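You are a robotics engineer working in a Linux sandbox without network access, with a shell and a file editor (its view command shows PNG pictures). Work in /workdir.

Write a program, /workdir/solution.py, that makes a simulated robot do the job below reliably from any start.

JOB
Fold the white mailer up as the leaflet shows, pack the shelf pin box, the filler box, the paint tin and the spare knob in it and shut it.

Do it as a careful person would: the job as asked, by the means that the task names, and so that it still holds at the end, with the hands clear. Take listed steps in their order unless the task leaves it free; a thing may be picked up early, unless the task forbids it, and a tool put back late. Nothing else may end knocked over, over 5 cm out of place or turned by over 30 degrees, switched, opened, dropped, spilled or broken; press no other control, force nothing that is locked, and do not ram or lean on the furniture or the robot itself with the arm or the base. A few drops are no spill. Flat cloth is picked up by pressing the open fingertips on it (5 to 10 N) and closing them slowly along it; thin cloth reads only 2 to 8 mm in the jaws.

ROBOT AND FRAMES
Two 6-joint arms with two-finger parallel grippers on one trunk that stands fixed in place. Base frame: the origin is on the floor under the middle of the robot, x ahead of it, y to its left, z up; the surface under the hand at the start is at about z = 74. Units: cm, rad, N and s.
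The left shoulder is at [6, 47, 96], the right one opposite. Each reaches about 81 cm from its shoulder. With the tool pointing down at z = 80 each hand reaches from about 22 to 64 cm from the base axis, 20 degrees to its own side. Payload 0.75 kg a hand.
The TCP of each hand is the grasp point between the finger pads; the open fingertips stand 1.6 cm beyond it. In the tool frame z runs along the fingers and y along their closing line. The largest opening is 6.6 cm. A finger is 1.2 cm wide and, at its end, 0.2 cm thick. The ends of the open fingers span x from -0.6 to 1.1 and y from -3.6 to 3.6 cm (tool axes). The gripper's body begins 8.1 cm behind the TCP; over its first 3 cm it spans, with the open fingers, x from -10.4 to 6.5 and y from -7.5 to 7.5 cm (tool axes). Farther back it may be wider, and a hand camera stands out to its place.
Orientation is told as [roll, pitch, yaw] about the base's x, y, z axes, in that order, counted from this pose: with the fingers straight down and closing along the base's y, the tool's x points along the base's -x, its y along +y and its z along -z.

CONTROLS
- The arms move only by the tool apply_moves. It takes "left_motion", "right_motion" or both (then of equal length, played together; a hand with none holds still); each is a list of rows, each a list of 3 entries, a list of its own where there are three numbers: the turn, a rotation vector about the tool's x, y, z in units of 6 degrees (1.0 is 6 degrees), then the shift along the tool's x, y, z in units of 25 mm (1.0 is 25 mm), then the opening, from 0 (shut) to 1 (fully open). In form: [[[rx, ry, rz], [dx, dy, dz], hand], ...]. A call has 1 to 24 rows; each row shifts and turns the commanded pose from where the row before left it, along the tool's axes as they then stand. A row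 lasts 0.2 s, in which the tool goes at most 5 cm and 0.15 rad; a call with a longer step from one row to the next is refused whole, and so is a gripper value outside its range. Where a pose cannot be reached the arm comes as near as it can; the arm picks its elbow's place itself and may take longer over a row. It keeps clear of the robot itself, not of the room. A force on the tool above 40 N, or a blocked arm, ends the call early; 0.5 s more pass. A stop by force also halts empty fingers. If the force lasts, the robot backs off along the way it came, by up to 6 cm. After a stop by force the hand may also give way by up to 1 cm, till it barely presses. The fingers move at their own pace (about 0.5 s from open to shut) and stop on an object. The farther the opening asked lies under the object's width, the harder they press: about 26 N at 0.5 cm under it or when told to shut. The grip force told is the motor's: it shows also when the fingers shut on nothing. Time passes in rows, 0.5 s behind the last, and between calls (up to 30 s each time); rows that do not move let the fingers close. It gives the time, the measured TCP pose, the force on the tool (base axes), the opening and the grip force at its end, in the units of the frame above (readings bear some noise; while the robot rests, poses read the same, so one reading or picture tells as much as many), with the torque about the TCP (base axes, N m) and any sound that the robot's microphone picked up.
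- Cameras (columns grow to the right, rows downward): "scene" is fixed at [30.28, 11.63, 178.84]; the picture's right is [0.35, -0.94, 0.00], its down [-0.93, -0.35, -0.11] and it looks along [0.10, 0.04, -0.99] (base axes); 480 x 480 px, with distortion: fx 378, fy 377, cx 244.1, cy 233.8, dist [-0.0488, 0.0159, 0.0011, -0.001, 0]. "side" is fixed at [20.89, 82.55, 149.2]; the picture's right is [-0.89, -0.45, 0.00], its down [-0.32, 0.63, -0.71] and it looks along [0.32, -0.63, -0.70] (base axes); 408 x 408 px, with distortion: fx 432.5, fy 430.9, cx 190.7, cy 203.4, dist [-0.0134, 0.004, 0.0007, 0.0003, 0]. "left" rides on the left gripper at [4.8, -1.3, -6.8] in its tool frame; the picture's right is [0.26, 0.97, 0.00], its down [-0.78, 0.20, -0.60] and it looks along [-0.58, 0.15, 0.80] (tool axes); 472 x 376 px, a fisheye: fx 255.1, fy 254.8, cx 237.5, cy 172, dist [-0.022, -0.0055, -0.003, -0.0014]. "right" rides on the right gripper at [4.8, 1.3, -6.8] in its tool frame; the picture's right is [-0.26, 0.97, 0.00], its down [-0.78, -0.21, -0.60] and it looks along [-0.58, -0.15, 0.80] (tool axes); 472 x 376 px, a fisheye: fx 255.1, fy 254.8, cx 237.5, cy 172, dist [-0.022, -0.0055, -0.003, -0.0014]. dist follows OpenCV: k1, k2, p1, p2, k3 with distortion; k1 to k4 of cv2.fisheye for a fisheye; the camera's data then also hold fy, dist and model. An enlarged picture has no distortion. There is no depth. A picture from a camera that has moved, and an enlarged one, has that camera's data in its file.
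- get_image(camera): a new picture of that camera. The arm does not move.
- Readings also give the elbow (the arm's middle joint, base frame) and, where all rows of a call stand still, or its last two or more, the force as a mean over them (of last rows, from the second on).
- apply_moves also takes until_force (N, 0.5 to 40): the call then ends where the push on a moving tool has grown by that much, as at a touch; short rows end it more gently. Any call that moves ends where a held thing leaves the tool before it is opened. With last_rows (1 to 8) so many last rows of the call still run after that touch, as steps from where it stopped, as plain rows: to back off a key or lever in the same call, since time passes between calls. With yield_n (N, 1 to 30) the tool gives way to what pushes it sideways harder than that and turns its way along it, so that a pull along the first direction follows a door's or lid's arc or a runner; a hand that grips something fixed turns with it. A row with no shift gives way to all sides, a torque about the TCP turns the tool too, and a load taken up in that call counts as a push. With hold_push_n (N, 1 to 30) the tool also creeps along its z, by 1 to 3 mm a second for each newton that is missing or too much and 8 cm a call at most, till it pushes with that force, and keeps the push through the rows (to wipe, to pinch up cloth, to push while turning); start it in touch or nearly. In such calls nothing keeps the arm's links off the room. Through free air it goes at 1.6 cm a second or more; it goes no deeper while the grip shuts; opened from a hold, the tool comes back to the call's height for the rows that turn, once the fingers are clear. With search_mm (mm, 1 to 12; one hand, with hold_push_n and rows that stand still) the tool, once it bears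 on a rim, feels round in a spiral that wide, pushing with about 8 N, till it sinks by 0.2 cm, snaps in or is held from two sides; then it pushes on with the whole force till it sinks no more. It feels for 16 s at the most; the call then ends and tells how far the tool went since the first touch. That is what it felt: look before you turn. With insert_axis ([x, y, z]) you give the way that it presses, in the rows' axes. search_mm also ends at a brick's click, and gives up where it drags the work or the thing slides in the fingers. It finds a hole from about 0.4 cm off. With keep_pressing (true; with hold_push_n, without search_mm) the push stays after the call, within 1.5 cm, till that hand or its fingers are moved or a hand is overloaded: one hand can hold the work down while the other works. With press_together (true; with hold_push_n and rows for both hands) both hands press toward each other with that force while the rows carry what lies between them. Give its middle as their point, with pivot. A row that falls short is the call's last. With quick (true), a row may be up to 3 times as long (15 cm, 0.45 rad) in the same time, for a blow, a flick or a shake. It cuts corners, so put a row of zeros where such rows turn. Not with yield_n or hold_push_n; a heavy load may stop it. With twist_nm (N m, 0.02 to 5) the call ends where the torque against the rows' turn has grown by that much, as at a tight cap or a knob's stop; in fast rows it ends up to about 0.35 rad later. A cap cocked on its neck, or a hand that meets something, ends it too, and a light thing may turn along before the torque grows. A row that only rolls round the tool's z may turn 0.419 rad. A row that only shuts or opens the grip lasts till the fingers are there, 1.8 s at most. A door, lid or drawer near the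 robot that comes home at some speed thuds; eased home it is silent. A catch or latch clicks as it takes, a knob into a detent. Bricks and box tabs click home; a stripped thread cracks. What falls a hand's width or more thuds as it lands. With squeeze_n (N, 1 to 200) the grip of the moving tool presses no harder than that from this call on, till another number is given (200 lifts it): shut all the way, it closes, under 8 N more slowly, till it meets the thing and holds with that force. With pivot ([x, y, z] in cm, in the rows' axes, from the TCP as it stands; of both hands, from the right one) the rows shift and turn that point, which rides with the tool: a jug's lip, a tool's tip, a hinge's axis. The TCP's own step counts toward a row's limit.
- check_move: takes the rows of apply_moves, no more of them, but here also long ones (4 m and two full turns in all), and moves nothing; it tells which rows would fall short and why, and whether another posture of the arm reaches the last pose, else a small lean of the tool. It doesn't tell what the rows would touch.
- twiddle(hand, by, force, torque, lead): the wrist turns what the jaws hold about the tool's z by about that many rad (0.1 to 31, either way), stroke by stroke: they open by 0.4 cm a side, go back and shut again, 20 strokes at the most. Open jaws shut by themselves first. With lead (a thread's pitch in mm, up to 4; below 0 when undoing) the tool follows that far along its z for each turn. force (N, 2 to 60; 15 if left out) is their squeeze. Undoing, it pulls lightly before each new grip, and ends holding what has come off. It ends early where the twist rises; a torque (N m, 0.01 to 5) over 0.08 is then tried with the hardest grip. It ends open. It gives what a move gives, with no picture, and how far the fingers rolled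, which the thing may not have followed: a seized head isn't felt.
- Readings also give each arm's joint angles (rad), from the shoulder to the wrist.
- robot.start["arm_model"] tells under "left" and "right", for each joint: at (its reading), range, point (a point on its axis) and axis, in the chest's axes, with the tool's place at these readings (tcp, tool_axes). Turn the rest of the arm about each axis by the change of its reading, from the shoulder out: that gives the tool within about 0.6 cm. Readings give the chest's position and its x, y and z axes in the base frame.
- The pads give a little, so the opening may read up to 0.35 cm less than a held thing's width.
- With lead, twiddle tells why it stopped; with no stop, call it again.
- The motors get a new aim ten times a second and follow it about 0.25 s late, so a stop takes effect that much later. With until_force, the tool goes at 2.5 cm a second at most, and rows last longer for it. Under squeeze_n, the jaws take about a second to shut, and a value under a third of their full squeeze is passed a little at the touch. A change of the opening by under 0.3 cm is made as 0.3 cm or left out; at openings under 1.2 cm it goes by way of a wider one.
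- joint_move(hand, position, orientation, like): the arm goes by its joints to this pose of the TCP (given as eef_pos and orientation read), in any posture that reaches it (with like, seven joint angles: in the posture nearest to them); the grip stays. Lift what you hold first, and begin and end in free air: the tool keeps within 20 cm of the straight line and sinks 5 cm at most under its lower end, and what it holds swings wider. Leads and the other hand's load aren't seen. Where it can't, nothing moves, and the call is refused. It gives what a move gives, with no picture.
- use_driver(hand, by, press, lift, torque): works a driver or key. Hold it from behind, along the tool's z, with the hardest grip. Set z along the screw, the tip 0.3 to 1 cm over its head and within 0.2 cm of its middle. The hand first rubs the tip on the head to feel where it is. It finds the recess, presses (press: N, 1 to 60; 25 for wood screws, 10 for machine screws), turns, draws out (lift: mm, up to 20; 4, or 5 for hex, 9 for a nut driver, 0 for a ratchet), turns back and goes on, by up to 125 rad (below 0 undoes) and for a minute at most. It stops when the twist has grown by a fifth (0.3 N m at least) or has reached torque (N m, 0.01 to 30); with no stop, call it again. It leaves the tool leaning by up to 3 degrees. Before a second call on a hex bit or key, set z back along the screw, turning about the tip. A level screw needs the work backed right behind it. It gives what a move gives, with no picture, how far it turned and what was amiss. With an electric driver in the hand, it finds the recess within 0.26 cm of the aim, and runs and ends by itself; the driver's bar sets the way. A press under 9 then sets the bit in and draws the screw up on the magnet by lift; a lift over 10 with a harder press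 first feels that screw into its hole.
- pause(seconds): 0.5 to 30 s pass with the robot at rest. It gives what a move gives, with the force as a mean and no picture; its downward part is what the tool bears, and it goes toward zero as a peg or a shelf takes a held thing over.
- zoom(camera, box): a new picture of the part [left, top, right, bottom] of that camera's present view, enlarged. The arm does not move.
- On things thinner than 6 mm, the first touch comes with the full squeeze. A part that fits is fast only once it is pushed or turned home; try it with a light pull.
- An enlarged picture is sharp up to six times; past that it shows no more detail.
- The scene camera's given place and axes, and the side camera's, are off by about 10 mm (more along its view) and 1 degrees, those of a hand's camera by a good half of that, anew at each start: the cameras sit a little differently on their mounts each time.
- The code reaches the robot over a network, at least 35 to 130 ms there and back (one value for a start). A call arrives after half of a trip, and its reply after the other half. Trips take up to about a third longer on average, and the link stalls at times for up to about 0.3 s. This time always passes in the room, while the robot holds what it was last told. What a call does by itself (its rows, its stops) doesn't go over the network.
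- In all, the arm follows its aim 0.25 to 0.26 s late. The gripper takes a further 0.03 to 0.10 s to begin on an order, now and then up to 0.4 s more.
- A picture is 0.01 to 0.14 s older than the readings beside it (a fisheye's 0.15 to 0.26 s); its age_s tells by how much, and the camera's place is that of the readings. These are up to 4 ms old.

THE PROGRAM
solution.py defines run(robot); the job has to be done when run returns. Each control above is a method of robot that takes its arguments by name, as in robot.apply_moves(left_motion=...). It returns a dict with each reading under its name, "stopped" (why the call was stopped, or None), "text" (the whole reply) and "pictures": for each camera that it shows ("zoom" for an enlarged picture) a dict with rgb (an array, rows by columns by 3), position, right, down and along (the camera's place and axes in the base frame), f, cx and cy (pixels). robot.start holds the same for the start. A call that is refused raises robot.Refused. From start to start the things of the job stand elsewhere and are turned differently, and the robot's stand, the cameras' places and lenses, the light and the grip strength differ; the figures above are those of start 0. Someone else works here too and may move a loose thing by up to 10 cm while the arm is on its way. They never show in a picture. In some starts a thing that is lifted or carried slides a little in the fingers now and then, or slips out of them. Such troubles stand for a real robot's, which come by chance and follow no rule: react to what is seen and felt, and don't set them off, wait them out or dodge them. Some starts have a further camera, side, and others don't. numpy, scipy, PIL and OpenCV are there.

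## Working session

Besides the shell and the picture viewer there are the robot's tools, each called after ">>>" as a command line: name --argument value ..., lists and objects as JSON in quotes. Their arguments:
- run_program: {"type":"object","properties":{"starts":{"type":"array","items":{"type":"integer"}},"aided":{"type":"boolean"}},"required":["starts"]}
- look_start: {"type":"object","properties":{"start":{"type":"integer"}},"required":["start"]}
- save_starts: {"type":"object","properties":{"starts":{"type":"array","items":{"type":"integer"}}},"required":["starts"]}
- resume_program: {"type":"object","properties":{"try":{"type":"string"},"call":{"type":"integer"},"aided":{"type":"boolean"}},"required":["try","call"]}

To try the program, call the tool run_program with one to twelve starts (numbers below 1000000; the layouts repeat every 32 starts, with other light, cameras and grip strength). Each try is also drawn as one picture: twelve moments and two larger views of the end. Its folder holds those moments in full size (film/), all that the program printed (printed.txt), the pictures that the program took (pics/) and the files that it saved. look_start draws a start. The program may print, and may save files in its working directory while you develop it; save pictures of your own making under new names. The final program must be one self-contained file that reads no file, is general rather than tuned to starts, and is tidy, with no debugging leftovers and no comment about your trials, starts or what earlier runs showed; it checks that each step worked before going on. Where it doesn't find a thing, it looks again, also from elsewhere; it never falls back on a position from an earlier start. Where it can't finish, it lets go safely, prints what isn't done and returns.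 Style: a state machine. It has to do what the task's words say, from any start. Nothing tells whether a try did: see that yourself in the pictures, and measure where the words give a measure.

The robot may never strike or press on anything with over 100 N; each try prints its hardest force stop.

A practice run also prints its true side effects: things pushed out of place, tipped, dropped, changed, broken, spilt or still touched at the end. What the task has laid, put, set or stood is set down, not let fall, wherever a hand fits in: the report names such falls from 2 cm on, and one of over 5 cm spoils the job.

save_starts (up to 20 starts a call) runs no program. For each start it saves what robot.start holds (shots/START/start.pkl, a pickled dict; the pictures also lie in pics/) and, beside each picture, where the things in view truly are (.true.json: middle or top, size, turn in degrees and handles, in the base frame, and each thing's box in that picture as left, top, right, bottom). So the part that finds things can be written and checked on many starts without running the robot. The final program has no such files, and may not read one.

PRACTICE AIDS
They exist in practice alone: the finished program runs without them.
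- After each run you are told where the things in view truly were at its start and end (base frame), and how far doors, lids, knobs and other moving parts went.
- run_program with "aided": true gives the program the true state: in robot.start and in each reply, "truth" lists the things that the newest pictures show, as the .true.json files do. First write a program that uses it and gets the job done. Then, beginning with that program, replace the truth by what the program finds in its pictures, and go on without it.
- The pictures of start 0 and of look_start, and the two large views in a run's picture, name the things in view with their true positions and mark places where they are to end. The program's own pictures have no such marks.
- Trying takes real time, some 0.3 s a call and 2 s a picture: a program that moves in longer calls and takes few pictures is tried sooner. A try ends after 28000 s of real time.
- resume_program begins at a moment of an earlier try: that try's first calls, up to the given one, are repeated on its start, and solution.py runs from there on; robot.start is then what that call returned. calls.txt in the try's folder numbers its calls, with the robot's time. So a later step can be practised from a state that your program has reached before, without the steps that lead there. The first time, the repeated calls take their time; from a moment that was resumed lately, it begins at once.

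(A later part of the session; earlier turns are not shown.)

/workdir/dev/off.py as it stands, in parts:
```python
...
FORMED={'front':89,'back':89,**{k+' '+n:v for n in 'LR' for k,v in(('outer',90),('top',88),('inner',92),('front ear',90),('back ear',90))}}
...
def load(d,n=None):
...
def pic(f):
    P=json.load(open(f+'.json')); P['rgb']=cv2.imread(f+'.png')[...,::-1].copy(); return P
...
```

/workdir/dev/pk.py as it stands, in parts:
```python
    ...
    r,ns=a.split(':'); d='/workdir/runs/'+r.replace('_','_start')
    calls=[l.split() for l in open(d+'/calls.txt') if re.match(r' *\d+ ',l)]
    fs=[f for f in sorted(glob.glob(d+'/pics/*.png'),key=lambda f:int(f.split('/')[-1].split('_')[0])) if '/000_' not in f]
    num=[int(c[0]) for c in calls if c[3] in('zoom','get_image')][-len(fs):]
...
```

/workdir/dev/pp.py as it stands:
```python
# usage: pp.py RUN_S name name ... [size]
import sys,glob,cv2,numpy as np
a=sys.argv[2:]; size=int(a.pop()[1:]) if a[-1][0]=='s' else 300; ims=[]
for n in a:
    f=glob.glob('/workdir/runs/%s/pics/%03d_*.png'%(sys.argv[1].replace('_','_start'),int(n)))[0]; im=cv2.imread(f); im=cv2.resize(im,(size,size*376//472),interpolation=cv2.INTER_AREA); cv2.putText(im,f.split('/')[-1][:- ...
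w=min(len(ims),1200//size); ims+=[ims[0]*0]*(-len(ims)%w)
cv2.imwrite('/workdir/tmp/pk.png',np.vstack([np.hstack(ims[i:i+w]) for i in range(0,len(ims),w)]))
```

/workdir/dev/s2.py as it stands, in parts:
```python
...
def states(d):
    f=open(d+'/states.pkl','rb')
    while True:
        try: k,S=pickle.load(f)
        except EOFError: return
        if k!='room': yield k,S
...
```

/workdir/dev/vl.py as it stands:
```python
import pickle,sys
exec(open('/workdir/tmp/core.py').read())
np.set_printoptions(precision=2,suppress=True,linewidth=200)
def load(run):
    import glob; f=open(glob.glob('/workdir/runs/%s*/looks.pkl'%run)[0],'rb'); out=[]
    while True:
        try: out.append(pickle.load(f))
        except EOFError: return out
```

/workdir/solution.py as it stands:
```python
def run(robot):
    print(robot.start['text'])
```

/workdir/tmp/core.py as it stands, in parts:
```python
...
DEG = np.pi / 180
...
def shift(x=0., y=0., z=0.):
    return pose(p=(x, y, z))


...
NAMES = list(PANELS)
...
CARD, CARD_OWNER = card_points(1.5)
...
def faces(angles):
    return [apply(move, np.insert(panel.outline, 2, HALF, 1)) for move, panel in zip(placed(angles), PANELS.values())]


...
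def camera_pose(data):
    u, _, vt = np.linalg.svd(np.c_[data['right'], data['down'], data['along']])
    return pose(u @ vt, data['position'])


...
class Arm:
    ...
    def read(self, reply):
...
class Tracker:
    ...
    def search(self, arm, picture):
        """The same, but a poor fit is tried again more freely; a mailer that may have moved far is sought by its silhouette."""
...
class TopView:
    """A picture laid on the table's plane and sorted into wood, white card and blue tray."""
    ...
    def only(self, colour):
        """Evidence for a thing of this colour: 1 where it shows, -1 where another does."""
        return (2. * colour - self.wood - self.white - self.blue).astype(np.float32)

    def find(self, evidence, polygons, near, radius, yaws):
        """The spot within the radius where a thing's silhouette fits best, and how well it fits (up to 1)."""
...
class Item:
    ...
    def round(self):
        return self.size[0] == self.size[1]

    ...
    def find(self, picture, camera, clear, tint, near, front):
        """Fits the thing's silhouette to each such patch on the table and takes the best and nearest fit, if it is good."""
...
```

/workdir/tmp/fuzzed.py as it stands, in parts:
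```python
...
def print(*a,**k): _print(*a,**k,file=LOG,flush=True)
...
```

>>> resume_program --try "078_start80" --call 369

```text
start 80: the program ran to its end; ended at 722 s after 0 calls; force stops 0; side effects: sp paint is still touched; picture: runs/083_start80/film.png
truly, at the start (base frame, cm): white mailer middle [39.1, 18.8, 74.1], turned -100.0 degrees; shelf pin box middle [37.2, -7.9, 75.4], turned -5.0 degrees; white mailer inside top [39.5, 18.8, 74.3], turned -100.0 degrees; filler box middle [44.7, -9.9, 75.3], turned 78.0 degrees; paint tin middle [35.8, -17.4, 75.5], turned -9.0 degrees; spare knob middle [43.1, -19.0, 75.5], turned -9.0 degrees; shallow blue tray middle [40.2, -13.2, 74.7], turned -9.0 degrees; white mailer right front ear middle [29.3, 9.5, 74.1], turned to -0.0 degrees (shut 90.0, open 0.0); white mailer right outer wall middle [37.2, 7.2, 74.1], turned to -0.0 degrees (shut 90.0, open 0.0); white mailer right wall top middle [36.6, 4.0, 74.1], turned to 0.0 degrees (shut 90.0, open 0.0); white mailer front wall middle [30.9, 20.2, 74.1], turned to 0.0 degrees (shut 90.0, open 0.0); white mailer right inner wall middle [36.1, 0.9, 74.1], turned to 0.0 degrees (shut 90.0, open 0.0); white mailer right back ear middle [45.4, 6.8, 74.1], turned to 0.0 degrees (shut 90.0, open 0.0); white mailer back wall middle [47.3, 17.4, 74.1], turned to -0.0 degrees (shut 90.0, open 0.0); white mailer left front ear middle [32.8, 30.9, 74.1], turned to -0.0 degrees (shut 90.0, open 0.0); white mailer left outer wall middle [41.0, 30.4, 74.1], turned to -0.0 degrees (shut 90.0, open 0.0)
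truly, at the end (base frame, cm): white mailer middle [44.9, 14.3, 74.2], turned -98.0 degrees; shelf pin box middle [36.6, -6.0, 75.4], turned -5.0 degrees; white mailer inside top [45.3, 14.2, 74.3], turned -98.0 degrees; filler box middle [43.8, -8.1, 75.3], turned 81.0 degrees; paint tin middle [37.8, 13.9, 82.5], turned -24.0 degrees; spare knob middle [42.3, -17.1, 75.5], turned -9.0 degrees; white mailer front wall middle [39.5, 15.0, 77.0], turned to 90.7 degrees (shut 90.0, open 0.0); white mailer right front ear middle [40.7, 6.2, 76.9], turned to 89.5 degrees (shut 90.0, open 0.0); white mailer right wall top middle [43.7, 5.8, 79.9], turned to 94.8 degrees (shut 90.0, open 0.0); white mailer right inner wall middle [43.8, 6.2, 77.0], turned to 84.8 degrees (shut 90.0, open 0.0); white mailer right outer wall middle [43.7, 5.5, 77.1], turned to 89.6 degrees (shut 90.0, open 0.0); white mailer left front ear middle [43.0, 23.1, 76.9], turned to 89.5 degrees (shut 90.0, open 0.0); white mailer left wall top middle [46.0, 22.7, 80.0], turned to 80.5 degrees (shut 90.0, open 0.0); white mailer left inner wall middle [46.0, 22.3, 77.2], turned to 98.7 degrees (shut 90.0, open 0.0); white mailer lid middle [50.4, 13.5, 85.2], turned to -0.7 degrees (shut 90.0, open 0.0); white mailer left outer wall middle [46.0, 23.0, 77.1], turned to 89.6 degrees (shut 90.0, open 0.0)
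truly, parts that move: white mailer right front ear turns from 90 (shut) to 0 (open) degrees: -0 at the start, -8.8 to 156.1 on the way, 89.5 at the end; white mailer right outer wall turns from 90 (shut) to 0 (open) degrees: -0 at the start, -0 to 90.5 on the way, 89.6 at the end; white mailer right wall top turns from 90 (shut) to 0 (open) degrees: 0 at the start, -0.1 to 99.3 on the way, 94.8 at the end; white mailer front wall turns from 90 (shut) to 0 (open) degrees: 0 at the start, 0 to 139.4 on the way, 90.7 at the end; white mailer right inner wall turns from 90 (shut) to 0 (open) degrees: 0 at the start, 0 to 103 on the way, 84.8 at the end; white mailer right back ear turns from 90 (shut) to 0 (open) degrees: 0 at the start, -1.4 to 157.2 on the way, 89.5 at the end; white mailer back wall turns from 90 (shut) to 0 (open) degrees: -0 at the start, -0.3 to 138.5 on the way, 89.5 at the end; white mailer left front ear turns from 90 (shut) to 0 (open) degrees: -0 at the start, -7.4 to 155.2 on the way, 89.5 at the end
time: 722.0
left_eef_pos: [37.89, 14.63, 83.06]
left_orientation: [-0.082, 0.675, -3.037]
left_wrist_force: [3.7, -7.2, -4.8]
left_torque: [-0.05, 0.04, 0.14]
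left_opening: 3.35
left_grasp_force: 8.5
left_joint angles: [1.063, 0.483, 0.0, 1.873, -0.953, 0.838, -1.264]
left_elbow: [15.41, 30.2, 119.8]
right_eef_pos: [36.89, -40.61, 106.32]
right_orientation: [-0.015, -0.246, 0.213]
right_wrist_force: [6.2, 1.2, 3.4]
right_torque: [0.03, -0.04, 0.06]
right_opening: 6.39
right_grasp_force: 0.1
right_joint angles: [0.215, -0.305, 0.0, 1.899, -0.017, 1.302, 0.003]
right_elbow: [2.81, -47.68, 126.4]
left joints allow a turn about the tool's z of: [1.745, -4.189]
chest position: [0.0, 0.0, 96.02]
chest axes: [[1.0, 0.0, 0.0], [0.0, 1.0, 0.0], [0.0, 0.0, 1.0]]
```

```bash
cd /workdir && grep -h "TEXT" runs/0[5-7]*/log.txt | sed 's/TEXT [0-9]* //; s/[0-9.-]\+/N/g' | sort | uniq -c | sort -rn | head -20; grep -l "did not arrive" runs/*/log.txt runs/*/printed.txt
```

```text
     80   stopped in row N (left hand): the held thing left the tool; the commanded pose is now the measured one
     38   stopped in row N (left hand): the force on the tool passed its limit at N N (the readings are from after the stop); the commanded pose is now the measured one
     17   stops so far: N, the hardest at N N
     14   left joints allow a turn about the tool's z of: [N, N]
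      2   stopped in row N (right hand): the held thing left the tool; the commanded pose is now the measured one
      1   taken
      1   stopped in row N (right hand): the force on the tool passed its limit at N N (the readings are from after the stop); the commanded pose is now the measured one
      1   stopped (right hand): the force on the tool passed its limit at N N (the readings are from after the stop); the commanded pose is now the measured one
      1   stopped (left hand): the held thing left the tool; the commanded pose is now the measured one
      1   stopped (left hand): the force on the tool passed its limit at N N (the readings are from after the stop); the commanded pose is now the measured one
      1   right joints allow a turn about the tool's z of: [N, N]
      1   N times; it has an f, cx and cy of its own
runs/058_start14/log.txt
runs/063_start0/log.txt
runs/063_start1/log.txt
runs/063_start11/log.txt
runs/063_start21/log.txt
runs/063_start3/log.txt
runs/063_start8/log.txt
runs/068_start83/printed.txt
runs/068_start92/printed.txt
runs/078_start80/printed.txt
```

>>> resume_program --try "078_start80" --call 367

```text
start 80: the program ran to its end; ended at 714 s after 0 calls; force stops 0; side effects: sp paint is still touched; picture: runs/084_start80/film.png
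truly, at the start (base frame, cm): white mailer middle [39.1, 18.8, 74.1], turned -100.0 degrees; shelf pin box middle [37.2, -7.9, 75.4], turned -5.0 degrees; white mailer inside top [39.5, 18.8, 74.3], turned -100.0 degrees; filler box middle [44.7, -9.9, 75.3], turned 78.0 degrees; paint tin middle [35.8, -17.4, 75.5], turned -9.0 degrees; spare knob middle [43.1, -19.0, 75.5], turned -9.0 degrees; shallow blue tray middle [40.2, -13.2, 74.7], turned -9.0 degrees; white mailer right front ear middle [29.3, 9.5, 74.1], turned to -0.0 degrees (shut 90.0, open 0.0); white mailer right outer wall middle [37.2, 7.2, 74.1], turned to -0.0 degrees (shut 90.0, open 0.0); white mailer right wall top middle [36.6, 4.0, 74.1], turned to 0.0 degrees (shut 90.0, open 0.0); white mailer front wall middle [30.9, 20.2, 74.1], turned to 0.0 degrees (shut 90.0, open 0.0); white mailer right inner wall middle [36.1, 0.9, 74.1], turned to 0.0 degrees (shut 90.0, open 0.0); white mailer right back ear middle [45.4, 6.8, 74.1], turned to 0.0 degrees (shut 90.0, open 0.0); white mailer back wall middle [47.3, 17.4, 74.1], turned to -0.0 degrees (shut 90.0, open 0.0); white mailer left front ear middle [32.8, 30.9, 74.1], turned to -0.0 degrees (shut 90.0, open 0.0); white mailer left outer wall middle [41.0, 30.4, 74.1], turned to -0.0 degrees (shut 90.0, open 0.0)
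truly, at the end (base frame, cm): white mailer middle [44.9, 14.3, 74.2], turned -98.0 degrees; shelf pin box middle [36.6, -6.0, 75.4], turned -5.0 degrees; white mailer inside top [45.3, 14.2, 74.3], turned -98.0 degrees; filler box middle [43.8, -8.1, 75.3], turned 81.0 degrees; paint tin middle [36.8, -11.4, 88.3], turned -117.0 degrees; spare knob middle [42.3, -17.1, 75.5], turned -9.0 degrees; shallow blue tray middle [39.5, -11.3, 74.7], turned -9.0 degrees; white mailer right lid wing middle [49.1, 3.8, 85.3], turned to -0.5 degrees (shut 90.0, open 0.0); white mailer right wall top middle [43.7, 5.8, 79.9], turned to 94.8 degrees (shut 90.0, open 0.0); white mailer right front ear middle [40.7, 6.2, 76.9], turned to 89.5 degrees (shut 90.0, open 0.0); white mailer right outer wall middle [43.7, 5.5, 77.1], turned to 89.6 degrees (shut 90.0, open 0.0); white mailer right inner wall middle [43.8, 6.2, 77.0], turned to 84.8 degrees (shut 90.0, open 0.0); white mailer right back ear middle [46.7, 5.4, 76.9], turned to 89.5 degrees (shut 90.0, open 0.0); white mailer lid middle [50.4, 13.5, 85.2], turned to -0.7 degrees (shut 90.0, open 0.0); white mailer tuck flap middle [50.5, 13.5, 93.0], turned to 0.0 degrees (shut 90.0, open 0.0); white mailer front wall middle [39.5, 15.0, 77.0], turned to 90.7 degrees (shut 90.0, open 0.0)
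truly, parts that move: white mailer right front ear turns from 90 (shut) to 0 (open) degrees: -0 at the start, -8.8 to 156.1 on the way, 89.5 at the end; white mailer right outer wall turns from 90 (shut) to 0 (open) degrees: -0 at the start, -0 to 90.5 on the way, 89.6 at the end; white mailer right wall top turns from 90 (shut) to 0 (open) degrees: 0 at the start, -0.1 to 99.3 on the way, 94.8 at the end; white mailer front wall turns from 90 (shut) to 0 (open) degrees: 0 at the start, 0 to 139.4 on the way, 90.7 at the end; white mailer right inner wall turns from 90 (shut) to 0 (open) degrees: 0 at the start, 0 to 103 on the way, 84.8 at the end; white mailer right back ear turns from 90 (shut) to 0 (open) degrees: 0 at the start, -1.4 to 157.2 on the way, 89.5 at the end; white mailer back wall turns from 90 (shut) to 0 (open) degrees: -0 at the start, -0.3 to 138.5 on the way, 89.5 at the end; white mailer left front ear turns from 90 (shut) to 0 (open) degrees: -0 at the start, -7.4 to 155.2 on the way, 89.5 at the end
time: 713.5
left_eef_pos: [37.14, -10.23, 88.74]
left_orientation: [-0.131, 0.485, 1.564]
left_wrist_force: [8.6, -14.3, -1.6]
left_torque: [-0.05, -0.04, -0.04]
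left_opening: 3.35
left_grasp_force: 8.5
left_joint angles: [1.033, 0.841, 0.0, 0.908, 0.162, 0.913, 2.56]
left_elbow: [19.51, 24.4, 111.6]
right_eef_pos: [36.89, -40.61, 106.32]
right_orientation: [-0.015, -0.246, 0.213]
right_wrist_force: [6.3, 1.2, 3.4]
right_torque: [0.03, -0.04, 0.06]
right_opening: 6.39
right_grasp_force: 0.1
right_joint angles: [0.215, -0.305, 0.0, 1.899, -0.017, 1.302, 0.003]
right_elbow: [2.81, -47.68, 126.4]
left joints allow a turn about the tool's z of: [5.585, -0.349]
chest position: [0.0, 0.0, 96.02]
chest axes: [[1.0, 0.0, 0.0], [0.0, 1.0, 0.0], [0.0, 0.0, 1.0]]
```

```bash
cd /workdir && cat > dev/sh2.py <<'E'
exec(open('/workdir/dev/off.py').read())
import glob
B=[]
for d in sorted(glob.glob('/workdir/runs/06[3-7]*/states.pkl')):
    f=open(d,'rb'); seen=None
    while True:
        try: k,v=pickle.load(f)
        except Exception: break
        if k=='room': continue
        for s,a in v['arms'].items():
            B.append(np.r_[a['bias'],a['q']])
            if (abs(a['bias'])>[.03,.03,.035,.12,.06,.12]).any() and seen!=tuple(a['bias']): seen=tuple(a['bias']); print(d.split('/')[-2],k,s,v['j'].get('state'),(a['bias']*1000).round(),a['q'].round(2))
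B=np.unique(np.array(B),axis=0); print(len(B))
for p in (50,90,99,99.9): print(p,(np.percentile(abs(B[:,:6]),p,0)*1000).round())
for lo,hi in ((0,.55),(.55,.6),(.6,.65),(.65,.7),(.7,.8),(.8,1),(1,1.5),(1.5,3)):
    m=(B[:,8]>lo)&(B[:,8]<hi); 
    if m.any(): print(lo,hi,m.sum(),(B[m,:3].mean(0)*1000).round(),(B[m,:3].std(0)*1000).round())
E
OMP_NUM_THREADS=1 python dev/sh2.py | tail -50; grep -B6 "did not arrive" runs/063_start0/log.txt | cut -c1-170 | head -30
```

```text
063_start11 663 right close_sides [-39.   8.  -1.  51. -18. -51.] [ 0.2  -0.29  1.89 -0.02  1.26 -0.04]
063_start11 717 right close_sides [-42.   8.  -1.  56. -16. -56.] [ 0.18 -0.28  1.9  -0.01  1.25 -0.06]
063_start14 572 left pack_things [ -4. -20.  49.  -4. -29.  -8.] [-0.95  0.81  0.6   0.45  1.78  1.67]
063_start14 790 left pack_things [ -8.  -7.  38. -13. -22.  15.] [-0.99  0.85  1.05 -0.26  1.1  -2.5 ]
063_start5 439 left pack_things [  4.  15. -36.   4.  17. -12.] [-0.8   1.1   0.6  -0.42  1.68 -1.16]
064_start16 947 left shut_lid [  1. -35.  -9. -12.  11.  -2.] [-0.4   0.68  1.53 -1.05  0.93  0.69]
064_start16 950 left shut_lid [ -1. -37. -21.  -6.  -5.   4.] [-0.6   0.57  1.55 -0.23  0.67  0.07]
064_start16 953 left shut_lid [-29. -67. -31.  -8.  -4.  -6.] [-0.67  0.57  1.55  0.02  0.65 -0.14]
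064_start6 758 left shut_lid [-11. -56. -12. -17.  26.  11.] [-0.56  0.52  1.63  0.    0.97 -0.05]
064_start6 782 left shut_lid [  3. -40.  -4. -14.  29.  -7.] [-0.29  0.63  1.59 -0.78  1.22  0.61]
064_start7 450 left pack_things [ -4.  11. -36.   0.  24.   2.] [-1.1   0.95  0.87 -0.17  1.   -2.56]
064_start7 703 left shut_lid [  5. -45. -20.   8.   9.  -2.] [-0.78  0.59  1.54 -0.01  0.61  0.12]
064_start7 729 left shut_lid [ 13. -39. -18.  14.  -7.  -8.] [-0.8   0.61  1.49  0.23  0.65 -0.06]
064_start7 732 left shut_lid [ 32. -73. -28.   8.  10.   8.] [-0.74  0.61  1.49 -0.02  0.64  0.14]
064_start7 754 left shut_lid [ -0. -35.  -5.  19.   6.  -4.] [-1.05  0.75  1.38  0.98  0.98 -0.66]
064_start7 757 left shut_lid [  9. -42. -15.   6. -12.  -9.] [-0.86  0.63  1.45  0.27  0.7  -0.2 ]
064_start7 760 left shut_lid [ 35. -71. -26.  16.  -1.  -2.] [-0.8   0.62  1.47  0.06  0.66 -0.03]
064_start9 837 left shut_lid [  6. -51. -19.  16.   6.  -7.] [-0.76  0.57  1.58 -0.11  0.62  0.15]
065_start19 672 left shut_lid [ -0.  10. -37. -13.  18.   0.] [-0.98  0.42  1.57  0.6   0.99 -0.46]
8400
50 [2. 3. 4. 4. 3. 4.]
90 [ 6.  8. 11. 11.  9. 11.]
99 [10. 17. 21. 26. 15. 21.]
99.9 [17. 41. 32. 36. 23. 31.]
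0.55 0.6 1 [ -0.   4. -13.] [0. 0. 0.]
0.6 0.65 7 [-1. -0.  1.] [ 3. 10. 23.]
0.65 0.7 13 [-1.  1. -2.] [ 4.  5. 10.]
0.7 0.8 44 [-1. -2.  2.] [ 4.  6. 10.]
0.8 1 242 [ 0. -2.  2.] [ 3.  6. 11.]
1 1.5 2448 [ 1. -2.  2.] [4. 5. 8.]
1.5 3 5645 [ 0. -1. -0.] [4. 5. 6.]
  roll 90/78/14@326 gap 5.23 Fz 5 TRUE [44.1, 20.0, 74.1] -110 F=91? B=87? feL=92 beL=89 oL=87 tL=83 iL=12 feR=87 beR=81 oR=18
  roll 90/90/74@328 gap 2.69 Fz 9 TRUE [44.1, 20.0, 74.1] -110 F=91 B=87? feL=92 beL=90 oL=90 tL=99 iL=52 feR=87 beR=81 oR=18
  low@330 gap 3.35 Fz 9 TRUE [44.1, 20.0, 74.1] -110 F=90 B=87? feL=91 beL=90 oL=90 tL=99 iL=54 feR=87 beR=81 oR=18
  TEXT 331 stopped in row 7 (left hand): the held thing left the tool; the commanded pose is now the measured one
  SOUND 332 heard: click, click
  squeezed@334 gap 0.86 Fz -1 TRUE [43.9, 20.2, 74.2] -109 F=90 B=87? feL=90 beL=90 oL=90 tL=80 iL=100 feR=86 beR=78 oR=19
Trouble while closing the sides: the right hand did not arrive
```

>>> resume_program --try "078_start80" --call 363

```text
start 80: the program ran to its end; ended at 706 s after 0 calls; force stops 0; side effects: spares front is still touched; picture: runs/085_start80/film.png
truly, at the start (base frame, cm): white mailer middle [39.1, 18.8, 74.1], turned -100.0 degrees; shelf pin box middle [37.2, -7.9, 75.4], turned -5.0 degrees; white mailer inside top [39.5, 18.8, 74.3], turned -100.0 degrees; filler box middle [44.7, -9.9, 75.3], turned 78.0 degrees; paint tin middle [35.8, -17.4, 75.5], turned -9.0 degrees; spare knob middle [43.1, -19.0, 75.5], turned -9.0 degrees; shallow blue tray middle [40.2, -13.2, 74.7], turned -9.0 degrees; white mailer right front ear middle [29.3, 9.5, 74.1], turned to -0.0 degrees (shut 90.0, open 0.0); white mailer right outer wall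 middle [37.2, 7.2, 74.1], turned to -0.0 degrees (shut 90.0, open 0.0); white mailer right wall top middle [36.6, 4.0, 74.1], turned to 0.0 degrees (shut 90.0, open 0.0); white mailer front wall middle [30.9, 20.2, 74.1], turned to 0.0 degrees (shut 90.0, open 0.0); white mailer right inner wall middle [36.1, 0.9, 74.1], turned to 0.0 degrees (shut 90.0, open 0.0); white mailer right back ear middle [45.4, 6.8, 74.1], turned to 0.0 degrees (shut 90.0, open 0.0); white mailer back wall middle [47.3, 17.4, 74.1], turned to -0.0 degrees (shut 90.0, open 0.0); white mailer left front ear middle [32.8, 30.9, 74.1], turned to -0.0 degrees (shut 90.0, open 0.0); white mailer left outer wall middle [41.0, 30.4, 74.1], turned to -0.0 degrees (shut 90.0, open 0.0)
truly, at the end (base frame, cm): white mailer middle [40.9, 8.8, 80.2], turned -85.0 degrees; shelf pin box middle [37.2, -8.0, 75.4], turned -5.0 degrees; white mailer inside top [41.3, 8.7, 80.3], turned -85.0 degrees; filler box middle [44.7, -9.9, 75.3], turned 78.0 degrees; paint tin middle [35.8, -16.0, 75.5], turned -111.0 degrees; spare knob middle [43.1, -19.0, 75.5], turned -9.0 degrees; shallow blue tray middle [40.2, -13.3, 74.7], turned -9.0 degrees; white mailer right wall top middle [41.7, -1.3, 78.5], turned to 94.8 degrees (shut 90.0, open 0.0); white mailer right lid wing middle [47.6, -5.5, 81.5], turned to 0.6 degrees (shut 90.0, open 0.0); white mailer right front ear middle [38.6, 0.5, 76.3], turned to 89.5 degrees (shut 90.0, open 0.0); white mailer right outer wall middle [41.6, 0.4, 76.2], turned to 89.6 degrees (shut 90.0, open 0.0); white mailer right inner wall middle [41.5, 0.9, 76.7], turned to 84.8 degrees (shut 90.0, open 0.0); white mailer right back ear middle [44.6, 1.0, 76.3], turned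 to 89.5 degrees (shut 90.0, open 0.0); white mailer tuck flap middle [47.7, -3.7, 93.8], turned to 0.0 degrees (shut 90.0, open 0.0); white mailer front wall middle [35.7, 6.4, 82.2], turned to 91.2 degrees (shut 90.0, open 0.0); white mailer lid middle [47.1, 1.7, 88.2], turned to -0.8 degrees (shut 90.0, open 0.0)
truly, parts that move: white mailer right front ear turns from 90 (shut) to 0 (open) degrees: -0 at the start, -8.8 to 156.1 on the way, 89.5 at the end; white mailer right outer wall turns from 90 (shut) to 0 (open) degrees: -0 at the start, -0 to 90.5 on the way, 89.6 at the end; white mailer right wall top turns from 90 (shut) to 0 (open) degrees: 0 at the start, -0.1 to 99.3 on the way, 94.8 at the end; white mailer front wall turns from 90 (shut) to 0 (open) degrees: 0 at the start, 0 to 139.4 on the way, 91.2 at the end; white mailer right inner wall turns from 90 (shut) to 0 (open) degrees: 0 at the start, 0 to 103 on the way, 84.8 at the end; white mailer right back ear turns from 90 (shut) to 0 (open) degrees: 0 at the start, -1.4 to 157.2 on the way, 89.5 at the end; white mailer back wall turns from 90 (shut) to 0 (open) degrees: -0 at the start, -0.3 to 138.5 on the way, 89.4 at the end; white mailer left front ear turns from 90 (shut) to 0 (open) degrees: -0 at the start, -7.4 to 155.2 on the way, 89.5 at the end
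time: 706.0
left_eef_pos: [35.76, -16.28, 79.09]
left_orientation: [-0.003, 0.733, 1.623]
left_wrist_force: [-5.5, 2.6, 23.7]
left_torque: [3.6, -0.32, -0.24]
left_opening: 5.77
left_grasp_force: 0.0
left_joint angles: [1.045, 1.108, 0.0, 0.806, 0.545, 0.621, 2.321]
left_elbow: [20.81, 21.5, 104.0]
right_eef_pos: [36.89, -40.6, 106.32]
right_orientation: [-0.015, -0.246, 0.213]
right_wrist_force: [6.4, 1.3, 3.5]
right_torque: [0.03, -0.03, 0.06]
right_opening: 6.39
right_grasp_force: 0.1
right_joint angles: [0.215, -0.304, 0.0, 1.899, -0.017, 1.302, 0.003]
right_elbow: [2.81, -47.68, 126.4]
left joints allow a turn about the tool's z of: [5.411, -0.698]
chest position: [-0.02, -0.02, 96.02]
chest axes: [[1.0, 0.0, 0.0002], [0.0, 1.0, 0.0002], [-0.0002, -0.0002, 1.0]]
```

```bash
cd /workdir && cat src/45_room.py && cat src/[1-8]*.py > tmp/core.py && cat > dev/sh3.py <<'E'
exec(open('/workdir/dev/off.py').read())
P=pic('/workdir/runs/078_start80/pics/010_scene'); flat=dict.fromkeys(NAMES[1:],0.)
v=TopView(P,camera_pose(P)); t=np.array([39.1,18.8,-100*DEG]); sp=v.find(v.only(v.white),faces(flat),t,6,t[2]+np.arange(-5,6,1)*DEG)[0]; print(sp/[1,1,DEG])
for f in ('07_675s','08_831s'):
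    P['rgb']=cv2.imread('/workdir/runs/078_start80/film/%s.png'%f)[...,::-1].copy()
    v=TopView(P,shift(*(t-sp)[:2])@camera_pose(P)); s,sc=v.find(v.only(v.white),faces(FORMED),np.array([43,10,0]),12,np.arange(-130,-60,2)*DEG); print(s/[1,1,DEG],sc)
print(len(CARD))
E
OMP_NUM_THREADS=1 python dev/sh3.py; python dev/pp.py 078_80 384 388 391 407 s400
```

```text
# ---------------------------------------------------------------- the table from above

CELL = .5
GRID = np.stack(np.meshgrid(np.arange(10, 95, CELL), np.arange(-50, 90, CELL), [TABLE], indexing='ij'), -1)[:, :, 0]
TRAY = np.array([(-8.5, -10, 1), (8.5, -10, 1), (8.5, 10, 1), (-8.5, 10, 1)])
STAND_FRONT = 17.5    # nothing on the table may come nearer to the robot's stand


def cells(points):
    return (points[..., :2] - GRID[0, 0, :2]) / CELL


def opened(mask, size):
    return cv2.morphologyEx(mask.astype(np.uint8), cv2.MORPH_OPEN, disc(size)) > 0


def grown(mask, size):
    return cv2.dilate(mask.astype(np.uint8), disc(size)) > 0


def depth_in(mask):
    return cv2.distanceTransform(mask.astype(np.uint8), cv2.DIST_L2, 3) * CELL


def under_tray(spot):
    return (abs(apply(inv(on_table(spot)), GRID)) < 1.05 * TRAY.max(0)).all(-1)


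class TopView:
    """A picture laid on the table's plane and sorted into wood, white card and blue tray."""

    def __init__(self, picture, camera):
        self.eye = camera[:3, 3]
        self.pixels = pixels = project(picture, camera, GRID)
        self.seen = ((pixels > 0) & (pixels < np.array(picture['rgb'].shape[1::-1]) - 1)).all(-1)
        self.rgb = sample(cv2.GaussianBlur(picture['rgb'].astype(np.float32), (0, 0), .7), pixels) + 4
        warmth, bright = np.log(self.rgb[..., 0] / self.rgb[..., 2]), self.rgb.mean(-1)
        middle = self.seen & (abs(GRID[..., 0] - 50) < 15) & (abs(GRID[..., 1] - 15) < 50)
        middle |= not middle.any()
        lit = middle & (bright > .6 * np.percentile(bright[middle], 80))
        pale, warm = np.percentile(warmth[lit], [5, 75])
        level = np.median(bright[lit & (warmth >= (pale + warm) / 2)])
        self.wood, self.top = (self.seen & (warmth > pale + k * (warm - pale)) & (bright > .3 * level) for k in (.5, .7))
        self.blue = self.seen & (warmth < pale - .25)
        self.white = self.seen & ~self.wood & ~self.blue & (bright > .68 * level)

    def cover(self, polygons):
        """The cells that polygons in the base frame hide in this view."""
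        mask = np.zeros(GRID.shape[:2], np.uint8)
        for points in polygons:
            points = self.eye + (points - self.eye) * (self.eye[2] - TABLE) / np.maximum(self.eye[2] - points[:, 2:], 3)
            cv2.fillPoly(mask, [(cells(points)[:, ::-1] * 8).round().astype(np.int32)], 1, shift=3)
        return mask > 0

    def only(self, colour):
        """Evidence for a thing of this colour: 1 where it shows, -1 where another does."""
        return (2. * colour - self.wood - self.white - self.blue).astype(np.float32)

    def find(self, evidence, polygons, near, radius, yaws):
        """The spot within the radius where a thing's silhouette fits best, and how well it fits (up to 1)."""
        allowed = np.linalg.norm(GRID[..., :2] - near[:2], axis=-1) < radius
        i, j = cells(np.asarray(near, float)).round().astype(int)
        fits = []
        for yaw in yaws:
            inside = self.cover([apply(on_table([*GRID[i, j, :2], yaw]), polygon) for polygon in polygons])
            border = grown(inside, 11) & ~inside
            kernel = (inside / inside.sum() - border / border.sum()).astype(np.float32) / 2
            score = cv2.filter2D(evidence, -1, kernel, anchor=(int(j), int(i)), borderType=cv2.BORDER_CONSTANT) * allowed
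            at = np.unravel_index(score.argmax(), score.shape)
            fits.append((score[at], *GRID[at][:2], yaw))
        return np.array(max(fits)[1:]), max(fits)[0]


class Room:
    """Where the table begins and what else stands on it."""

    def __init__(self, view, spot, angles):
        mailer = grown(view.cover([apply(on_table(spot), face) for face in faces(angles)]), 9)
        known = view.seen & ~mailer & (abs(GRID[..., 1] - 20) < 45)
        wooden = (view.top & known).sum(1) / (known.sum(1) + 1)
        self.front = GRID[np.correlate(wooden[:70], np.repeat([-1, 1], 8)).argmax() + 8, 0, 0]
        tray, score = view.find(view.only(view.blue), [TRAY], (42, -14), 30, np.arange(0, 180, 5) * DEG)
        if score < .25:
            raise Trouble('the tray is not in sight')
        tall = opened(view.white & ~mailer & ~grown(under_tray(tray), 5) & (GRID[..., 0] > self.front + 3), 3)
        self.taken = opened(cv2.morphologyEx(tall.astype(np.uint8), cv2.MORPH_CLOSE, disc(9)), 9)
        rim = np.unique((GRID[self.taken & grown(~self.taken, 3)] / 3).round(), axis=0) * [3, 3, 0]
        self.tall = np.vstack([rim + (TABLE + z) * EZ for z in range(0, 30, 4)])
        self.place_tray(tray)

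    def place_tray(self, spot):
        self.tray, low = spot, under_tray(spot)
        self.free, self.free_above = (depth_in(~taken) - depth_in(taken) for taken in (low | self.taken, self.taken))
        self.points = np.vstack([self.tall, GRID[::4, ::4][low[::4, ::4]] + 2.6 * EZ])

    def margin(self, angles, frames):
        """How well the mailer, so folded, stands on the table and clear of other things in each of the frames."""
        points = card(angles)
        stands = apply(frames, np.vstack([np.insert(PANELS['floor'].outline, 2, 0, 1), points.mean(0) * 1.5]))
        margins = [stands[..., 0].min(-1) - self.front - .5]
        for part, free in ((points[points[:, 2] < 2.2], self.free), (points, self.free_above)):
            rim = cv2.convexHull(part[:, :2].astype(np.float32))[:, 0].astype(float)
            outline = np.vstack([rim, along_lines([np.vstack([rim, rim[:1]])], 5)[0][:, :2]])
            outline = apply(frames, part[np.linalg.norm(outline[:, None] - part[:, :2], axis=-1).argmin(1)])
            at = np.clip(cells(outline).round().astype(int), 0, np.array(free.shape) - 1)
            margins += [free[at[..., 0], at[..., 1]].min(-1) - 1.5, outline[..., 0].min(-1) - STAND_FRONT]
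        return np.min(margins, 0)
[ 40.5  20.  -99. ]
[  54.5    8.5 -108. ] 0.15652162
[  37.5   -0.5 -124. ] 0.17882809
955
```

View /workdir/tmp/pk.png

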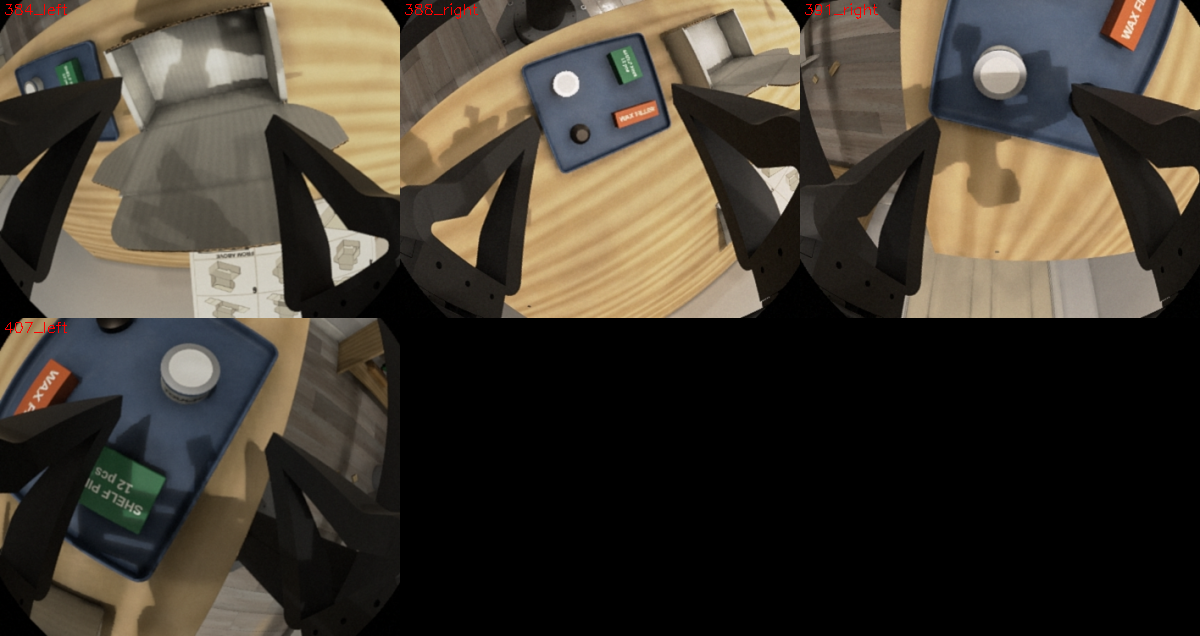

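```bash
cd /workdir && cat > dev/pc.py <<'E'
# pictures by call number: pc.py RUN_S from to
import sys,glob,re,subprocess
d='/workdir/runs/'+sys.argv[1].replace('_','_start'); calls=[int(l.split()[0]) for l in open(d+'/calls.txt') if re.search('get_image|zoom',l)]
pics=sorted(int(f.split('/')[-1].split('_')[0]) for f in glob.glob(d+'/pics/*.png') if '/000_' not in f)
L=[(c,p) for c,p in zip(calls,pics) if int(sys.argv[2])<=c<=int(sys.argv[3])]; print(L); subprocess.run(['python','/workdir/dev/pp.py',sys.argv[1]]+[str(p) for c,p in L]+sys.argv[4:])
E
python dev/pc.py 068_92 350 405 s300; cp tmp/pk.png tmp/a.png; python dev/pc.py 068_83 565 622 s300; python -c "
import cv2,numpy as np
cv2.imwrite('/workdir/tmp/pk.png',np.vstack([cv2.imread('/workdir/tmp/a.png'),cv2.imread('/workdir/tmp/pk.png')]))"; cat runs/068_start92/printed.txt runs/068_start83/printed.txt
```

```text
[(353, 401), (378, 427), (383, 433), (394, 444), (398, 448)]
[(566, 623), (576, 633), (586, 644), (592, 650), (599, 657), (612, 670), (617, 676)]
Trouble while packing the things: the left hand did not arrive
The mailer is folded, packed and shut.
Trouble while folding the lid's wings: the left hand did not arrive
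The mailer is folded, packed and shut.
```

View /workdir/tmp/pk.png

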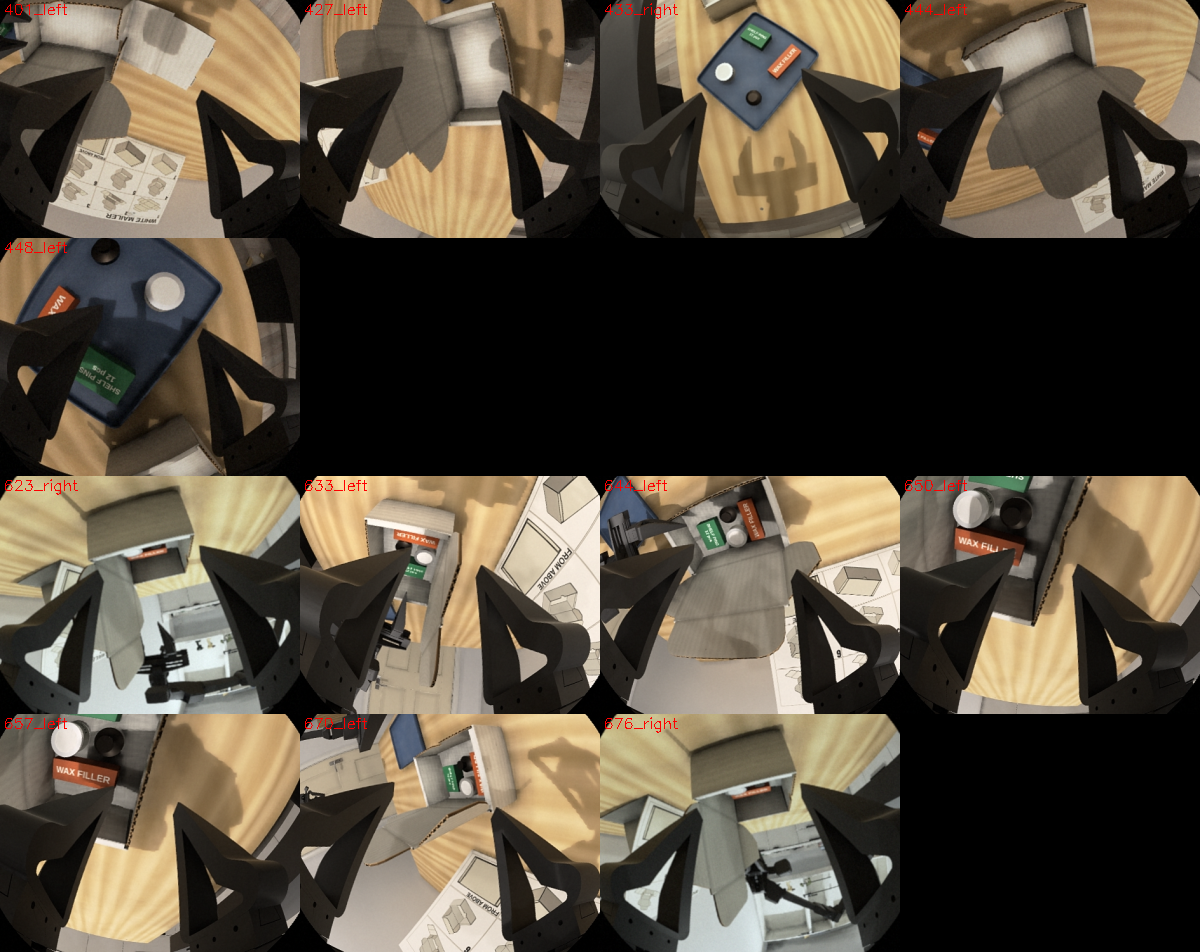

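```bash
cd /workdir && sed -n 383,398p runs/068_start92/calls.txt | tr '\n' ';'; echo; sed -n 599,612p runs/068_start83/calls.txt | tr '\n' ';'; python - <<'E'
import pickle
s=pickle.load(open('/workdir/shots/0/start.pkl','rb')); m=s['arm_model']['left']
print([j['range'] for j in (m['joints'] if 'joints' in m else m)])
E
```

```text
383 731.7 s get_image;384 736.8 s apply_moves;385 740.0 s apply_moves;386 741.4 s apply_moves;387 742.3 s joint_move;388 743.5 s apply_moves;389 744.3 s joint_move;390 745.6 s apply_moves;391 746.7 s apply_moves;392 749.9 s apply_moves;393 750.9 s pause;394 751.0 s get_image;395 755.8 s apply_moves;396 756.6 s apply_moves;397 757.6 s pause;398 757.7 s get_image;
599 1067.2 s get_image;600 1069.0 s apply_moves;601 1074.4 s apply_moves;602 1075.2 s apply_moves;603 1076.6 s apply_moves;604 1077.4 s joint_move;605 1078.5 s apply_moves;606 1079.3 s joint_move;607 1080.8 s apply_moves;608 1082.4 s apply_moves;609 1084.3 s apply_moves;610 1085.1 s apply_moves;611 1086.1 s pause;612 1086.2 s get_image;Traceback (most recent call last):
  File "<stdin>", line 3, in <module>
TypeError: string indices must be integers, not 'str'
```

>>> resume_program --try "068_start92" --call 386

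```text
start 92: the program ran to its end; ended at 742 s after 0 calls; force stops 0; side effects: spares right dust is still touched; spares does not stay where it was left; picture: runs/086_start92/film.png
truly, at the start (base frame, cm): white mailer middle [38.7, 35.4, 74.1], turned -70.0 degrees; shelf pin box middle [42.0, 3.0, 75.4], turned -50.0 degrees; white mailer inside top [39.1, 35.5, 74.3], turned -70.0 degrees; filler box middle [45.9, -3.7, 75.3], turned 33.0 degrees; paint tin middle [34.2, -2.6, 75.5], turned -54.0 degrees; spare knob middle [38.3, -8.9, 75.5], turned -54.0 degrees; white mailer left outer wall middle [34.8, 46.5, 74.1], turned to -0.0 degrees (shut 90.0, open 0.0); white mailer left back ear middle [42.7, 48.4, 74.1], turned to 0.0 degrees (shut 90.0, open 0.0); white mailer back wall middle [46.5, 38.2, 74.1], turned to -0.0 degrees (shut 90.0, open 0.0); white mailer left wall top middle [33.7, 49.5, 74.1], turned to 0.0 degrees (shut 90.0, open 0.0); white mailer left front ear middle [27.4, 42.9, 74.1], turned to -0.0 degrees (shut 90.0, open 0.0); white mailer front wall middle [30.9, 32.6, 74.1], turned to 0.0 degrees (shut 90.0, open 0.0); white mailer left inner wall middle [32.6, 52.5, 74.1], turned to 0.0 degrees (shut 90.0, open 0.0); white mailer left lid wing middle [50.9, 50.2, 74.1], turned to 0.0 degrees (shut 90.0, open 0.0); white mailer lid middle [54.2, 40.9, 74.1], turned to -0.0 degrees (shut 90.0, open 0.0); shallow blue tray middle [40.3, -2.8, 74.7], turned -54.0 degrees
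truly, at the end (base frame, cm): white mailer middle [37.6, 21.4, 74.9], turned -79.0 degrees; shelf pin box middle [42.0, 3.0, 75.4], turned -50.0 degrees; white mailer inside top [38.0, 21.4, 75.1], turned -79.0 degrees; filler box middle [45.9, -3.7, 75.3], turned 33.0 degrees; paint tin middle [34.2, -2.6, 75.5], turned -54.0 degrees; spare knob middle [38.3, -8.9, 75.5], turned -54.0 degrees; shallow blue tray middle [40.3, -2.8, 74.7], turned -54.0 degrees; white mailer right wall top middle [39.4, 12.6, 80.0], turned to 93.7 degrees (shut 90.0, open 0.0); white mailer right front ear middle [36.3, 12.2, 77.1], turned to 89.5 degrees (shut 90.0, open 0.0); white mailer right lid wing middle [45.3, 12.0, 85.1], turned to -0.5 degrees (shut 90.0, open 0.0); white mailer right outer wall middle [39.4, 12.5, 77.1], turned to 89.5 degrees (shut 90.0, open 0.0); white mailer right inner wall middle [39.2, 13.2, 77.2], turned to 85.6 degrees (shut 90.0, open 0.0); white mailer right back ear middle [42.3, 13.4, 77.0], turned to 89.5 degrees (shut 90.0, open 0.0); white mailer front wall middle [32.3, 20.1, 77.8], turned to 89.1 degrees (shut 90.0, open 0.0); white mailer lid middle [43.3, 21.6, 85.9], turned to -0.1 degrees (shut 90.0, open 0.0); white mailer tuck flap middle [43.7, 21.0, 93.6], turned to -0.0 degrees (shut 90.0, open 0.0)
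truly, parts that move: white mailer left outer wall turns from 90 (shut) to 0 (open) degrees: -0 at the start, -0 to 90.4 on the way, 89.6 at the end; white mailer left back ear turns from 90 (shut) to 0 (open) degrees: 0 at the start, -1.4 to 143.8 on the way, 89.5 at the end; white mailer back wall turns from 90 (shut) to 0 (open) degrees: -0 at the start, -0.1 to 138.5 on the way, 89.1 at the end; white mailer left wall top turns from 90 (shut) to 0 (open) degrees: 0 at the start, -0.1 to 98.4 on the way, 80.1 at the end; white mailer left front ear turns from 90 (shut) to 0 (open) degrees: -0 at the start, -10.4 to 158.9 on the way, 89.5 at the end; white mailer front wall turns from 90 (shut) to 0 (open) degrees: 0 at the start, -0.1 to 140.1 on the way, 89.1 at the end; white mailer left inner wall turns from 90 (shut) to 0 (open) degrees: 0 at the start, 0 to 107 on the way, 99.1 at the end; white mailer left lid wing turns from 90 (shut) to 0 (open) degrees: 0 at the start, 0 to 0.4 on the way, 0.4 at the end
time: 741.4
left_eef_pos: [36.84, -0.64, 84.69]
left_orientation: [-0.101, 0.501, 0.956]
left_wrist_force: [-4.5, 3.4, 21.8]
left_torque: [2.74, -1.82, -0.36]
left_opening: 6.6
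left_grasp_force: 0.0
left_joint angles: [0.84, 0.735, 0.0, 1.255, 0.557, 0.998, 1.55]
left_elbow: [22.4, 28.7, 114.3]
right_eef_pos: [36.79, -41.01, 106.67]
right_orientation: [-0.019, -0.231, 0.209]
right_wrist_force: [5.5, 2.3, 2.7]
right_torque: [0.08, -0.07, -0.14]
right_opening: 6.6
right_grasp_force: 0.0
right_joint angles: [0.202, -0.3, 0.0, 1.881, -0.017, 1.33, -0.003]
right_elbow: [2.91, -47.61, 126.41]
left joints allow a turn about the tool's z of: [4.538, -1.396]
chest position: [-0.04, -0.02, 95.99]
chest axes: [[1.0, 0.0, 0.0003], [0.0, 1.0, 0.0002], [-0.0003, -0.0002, 1.0]]
```

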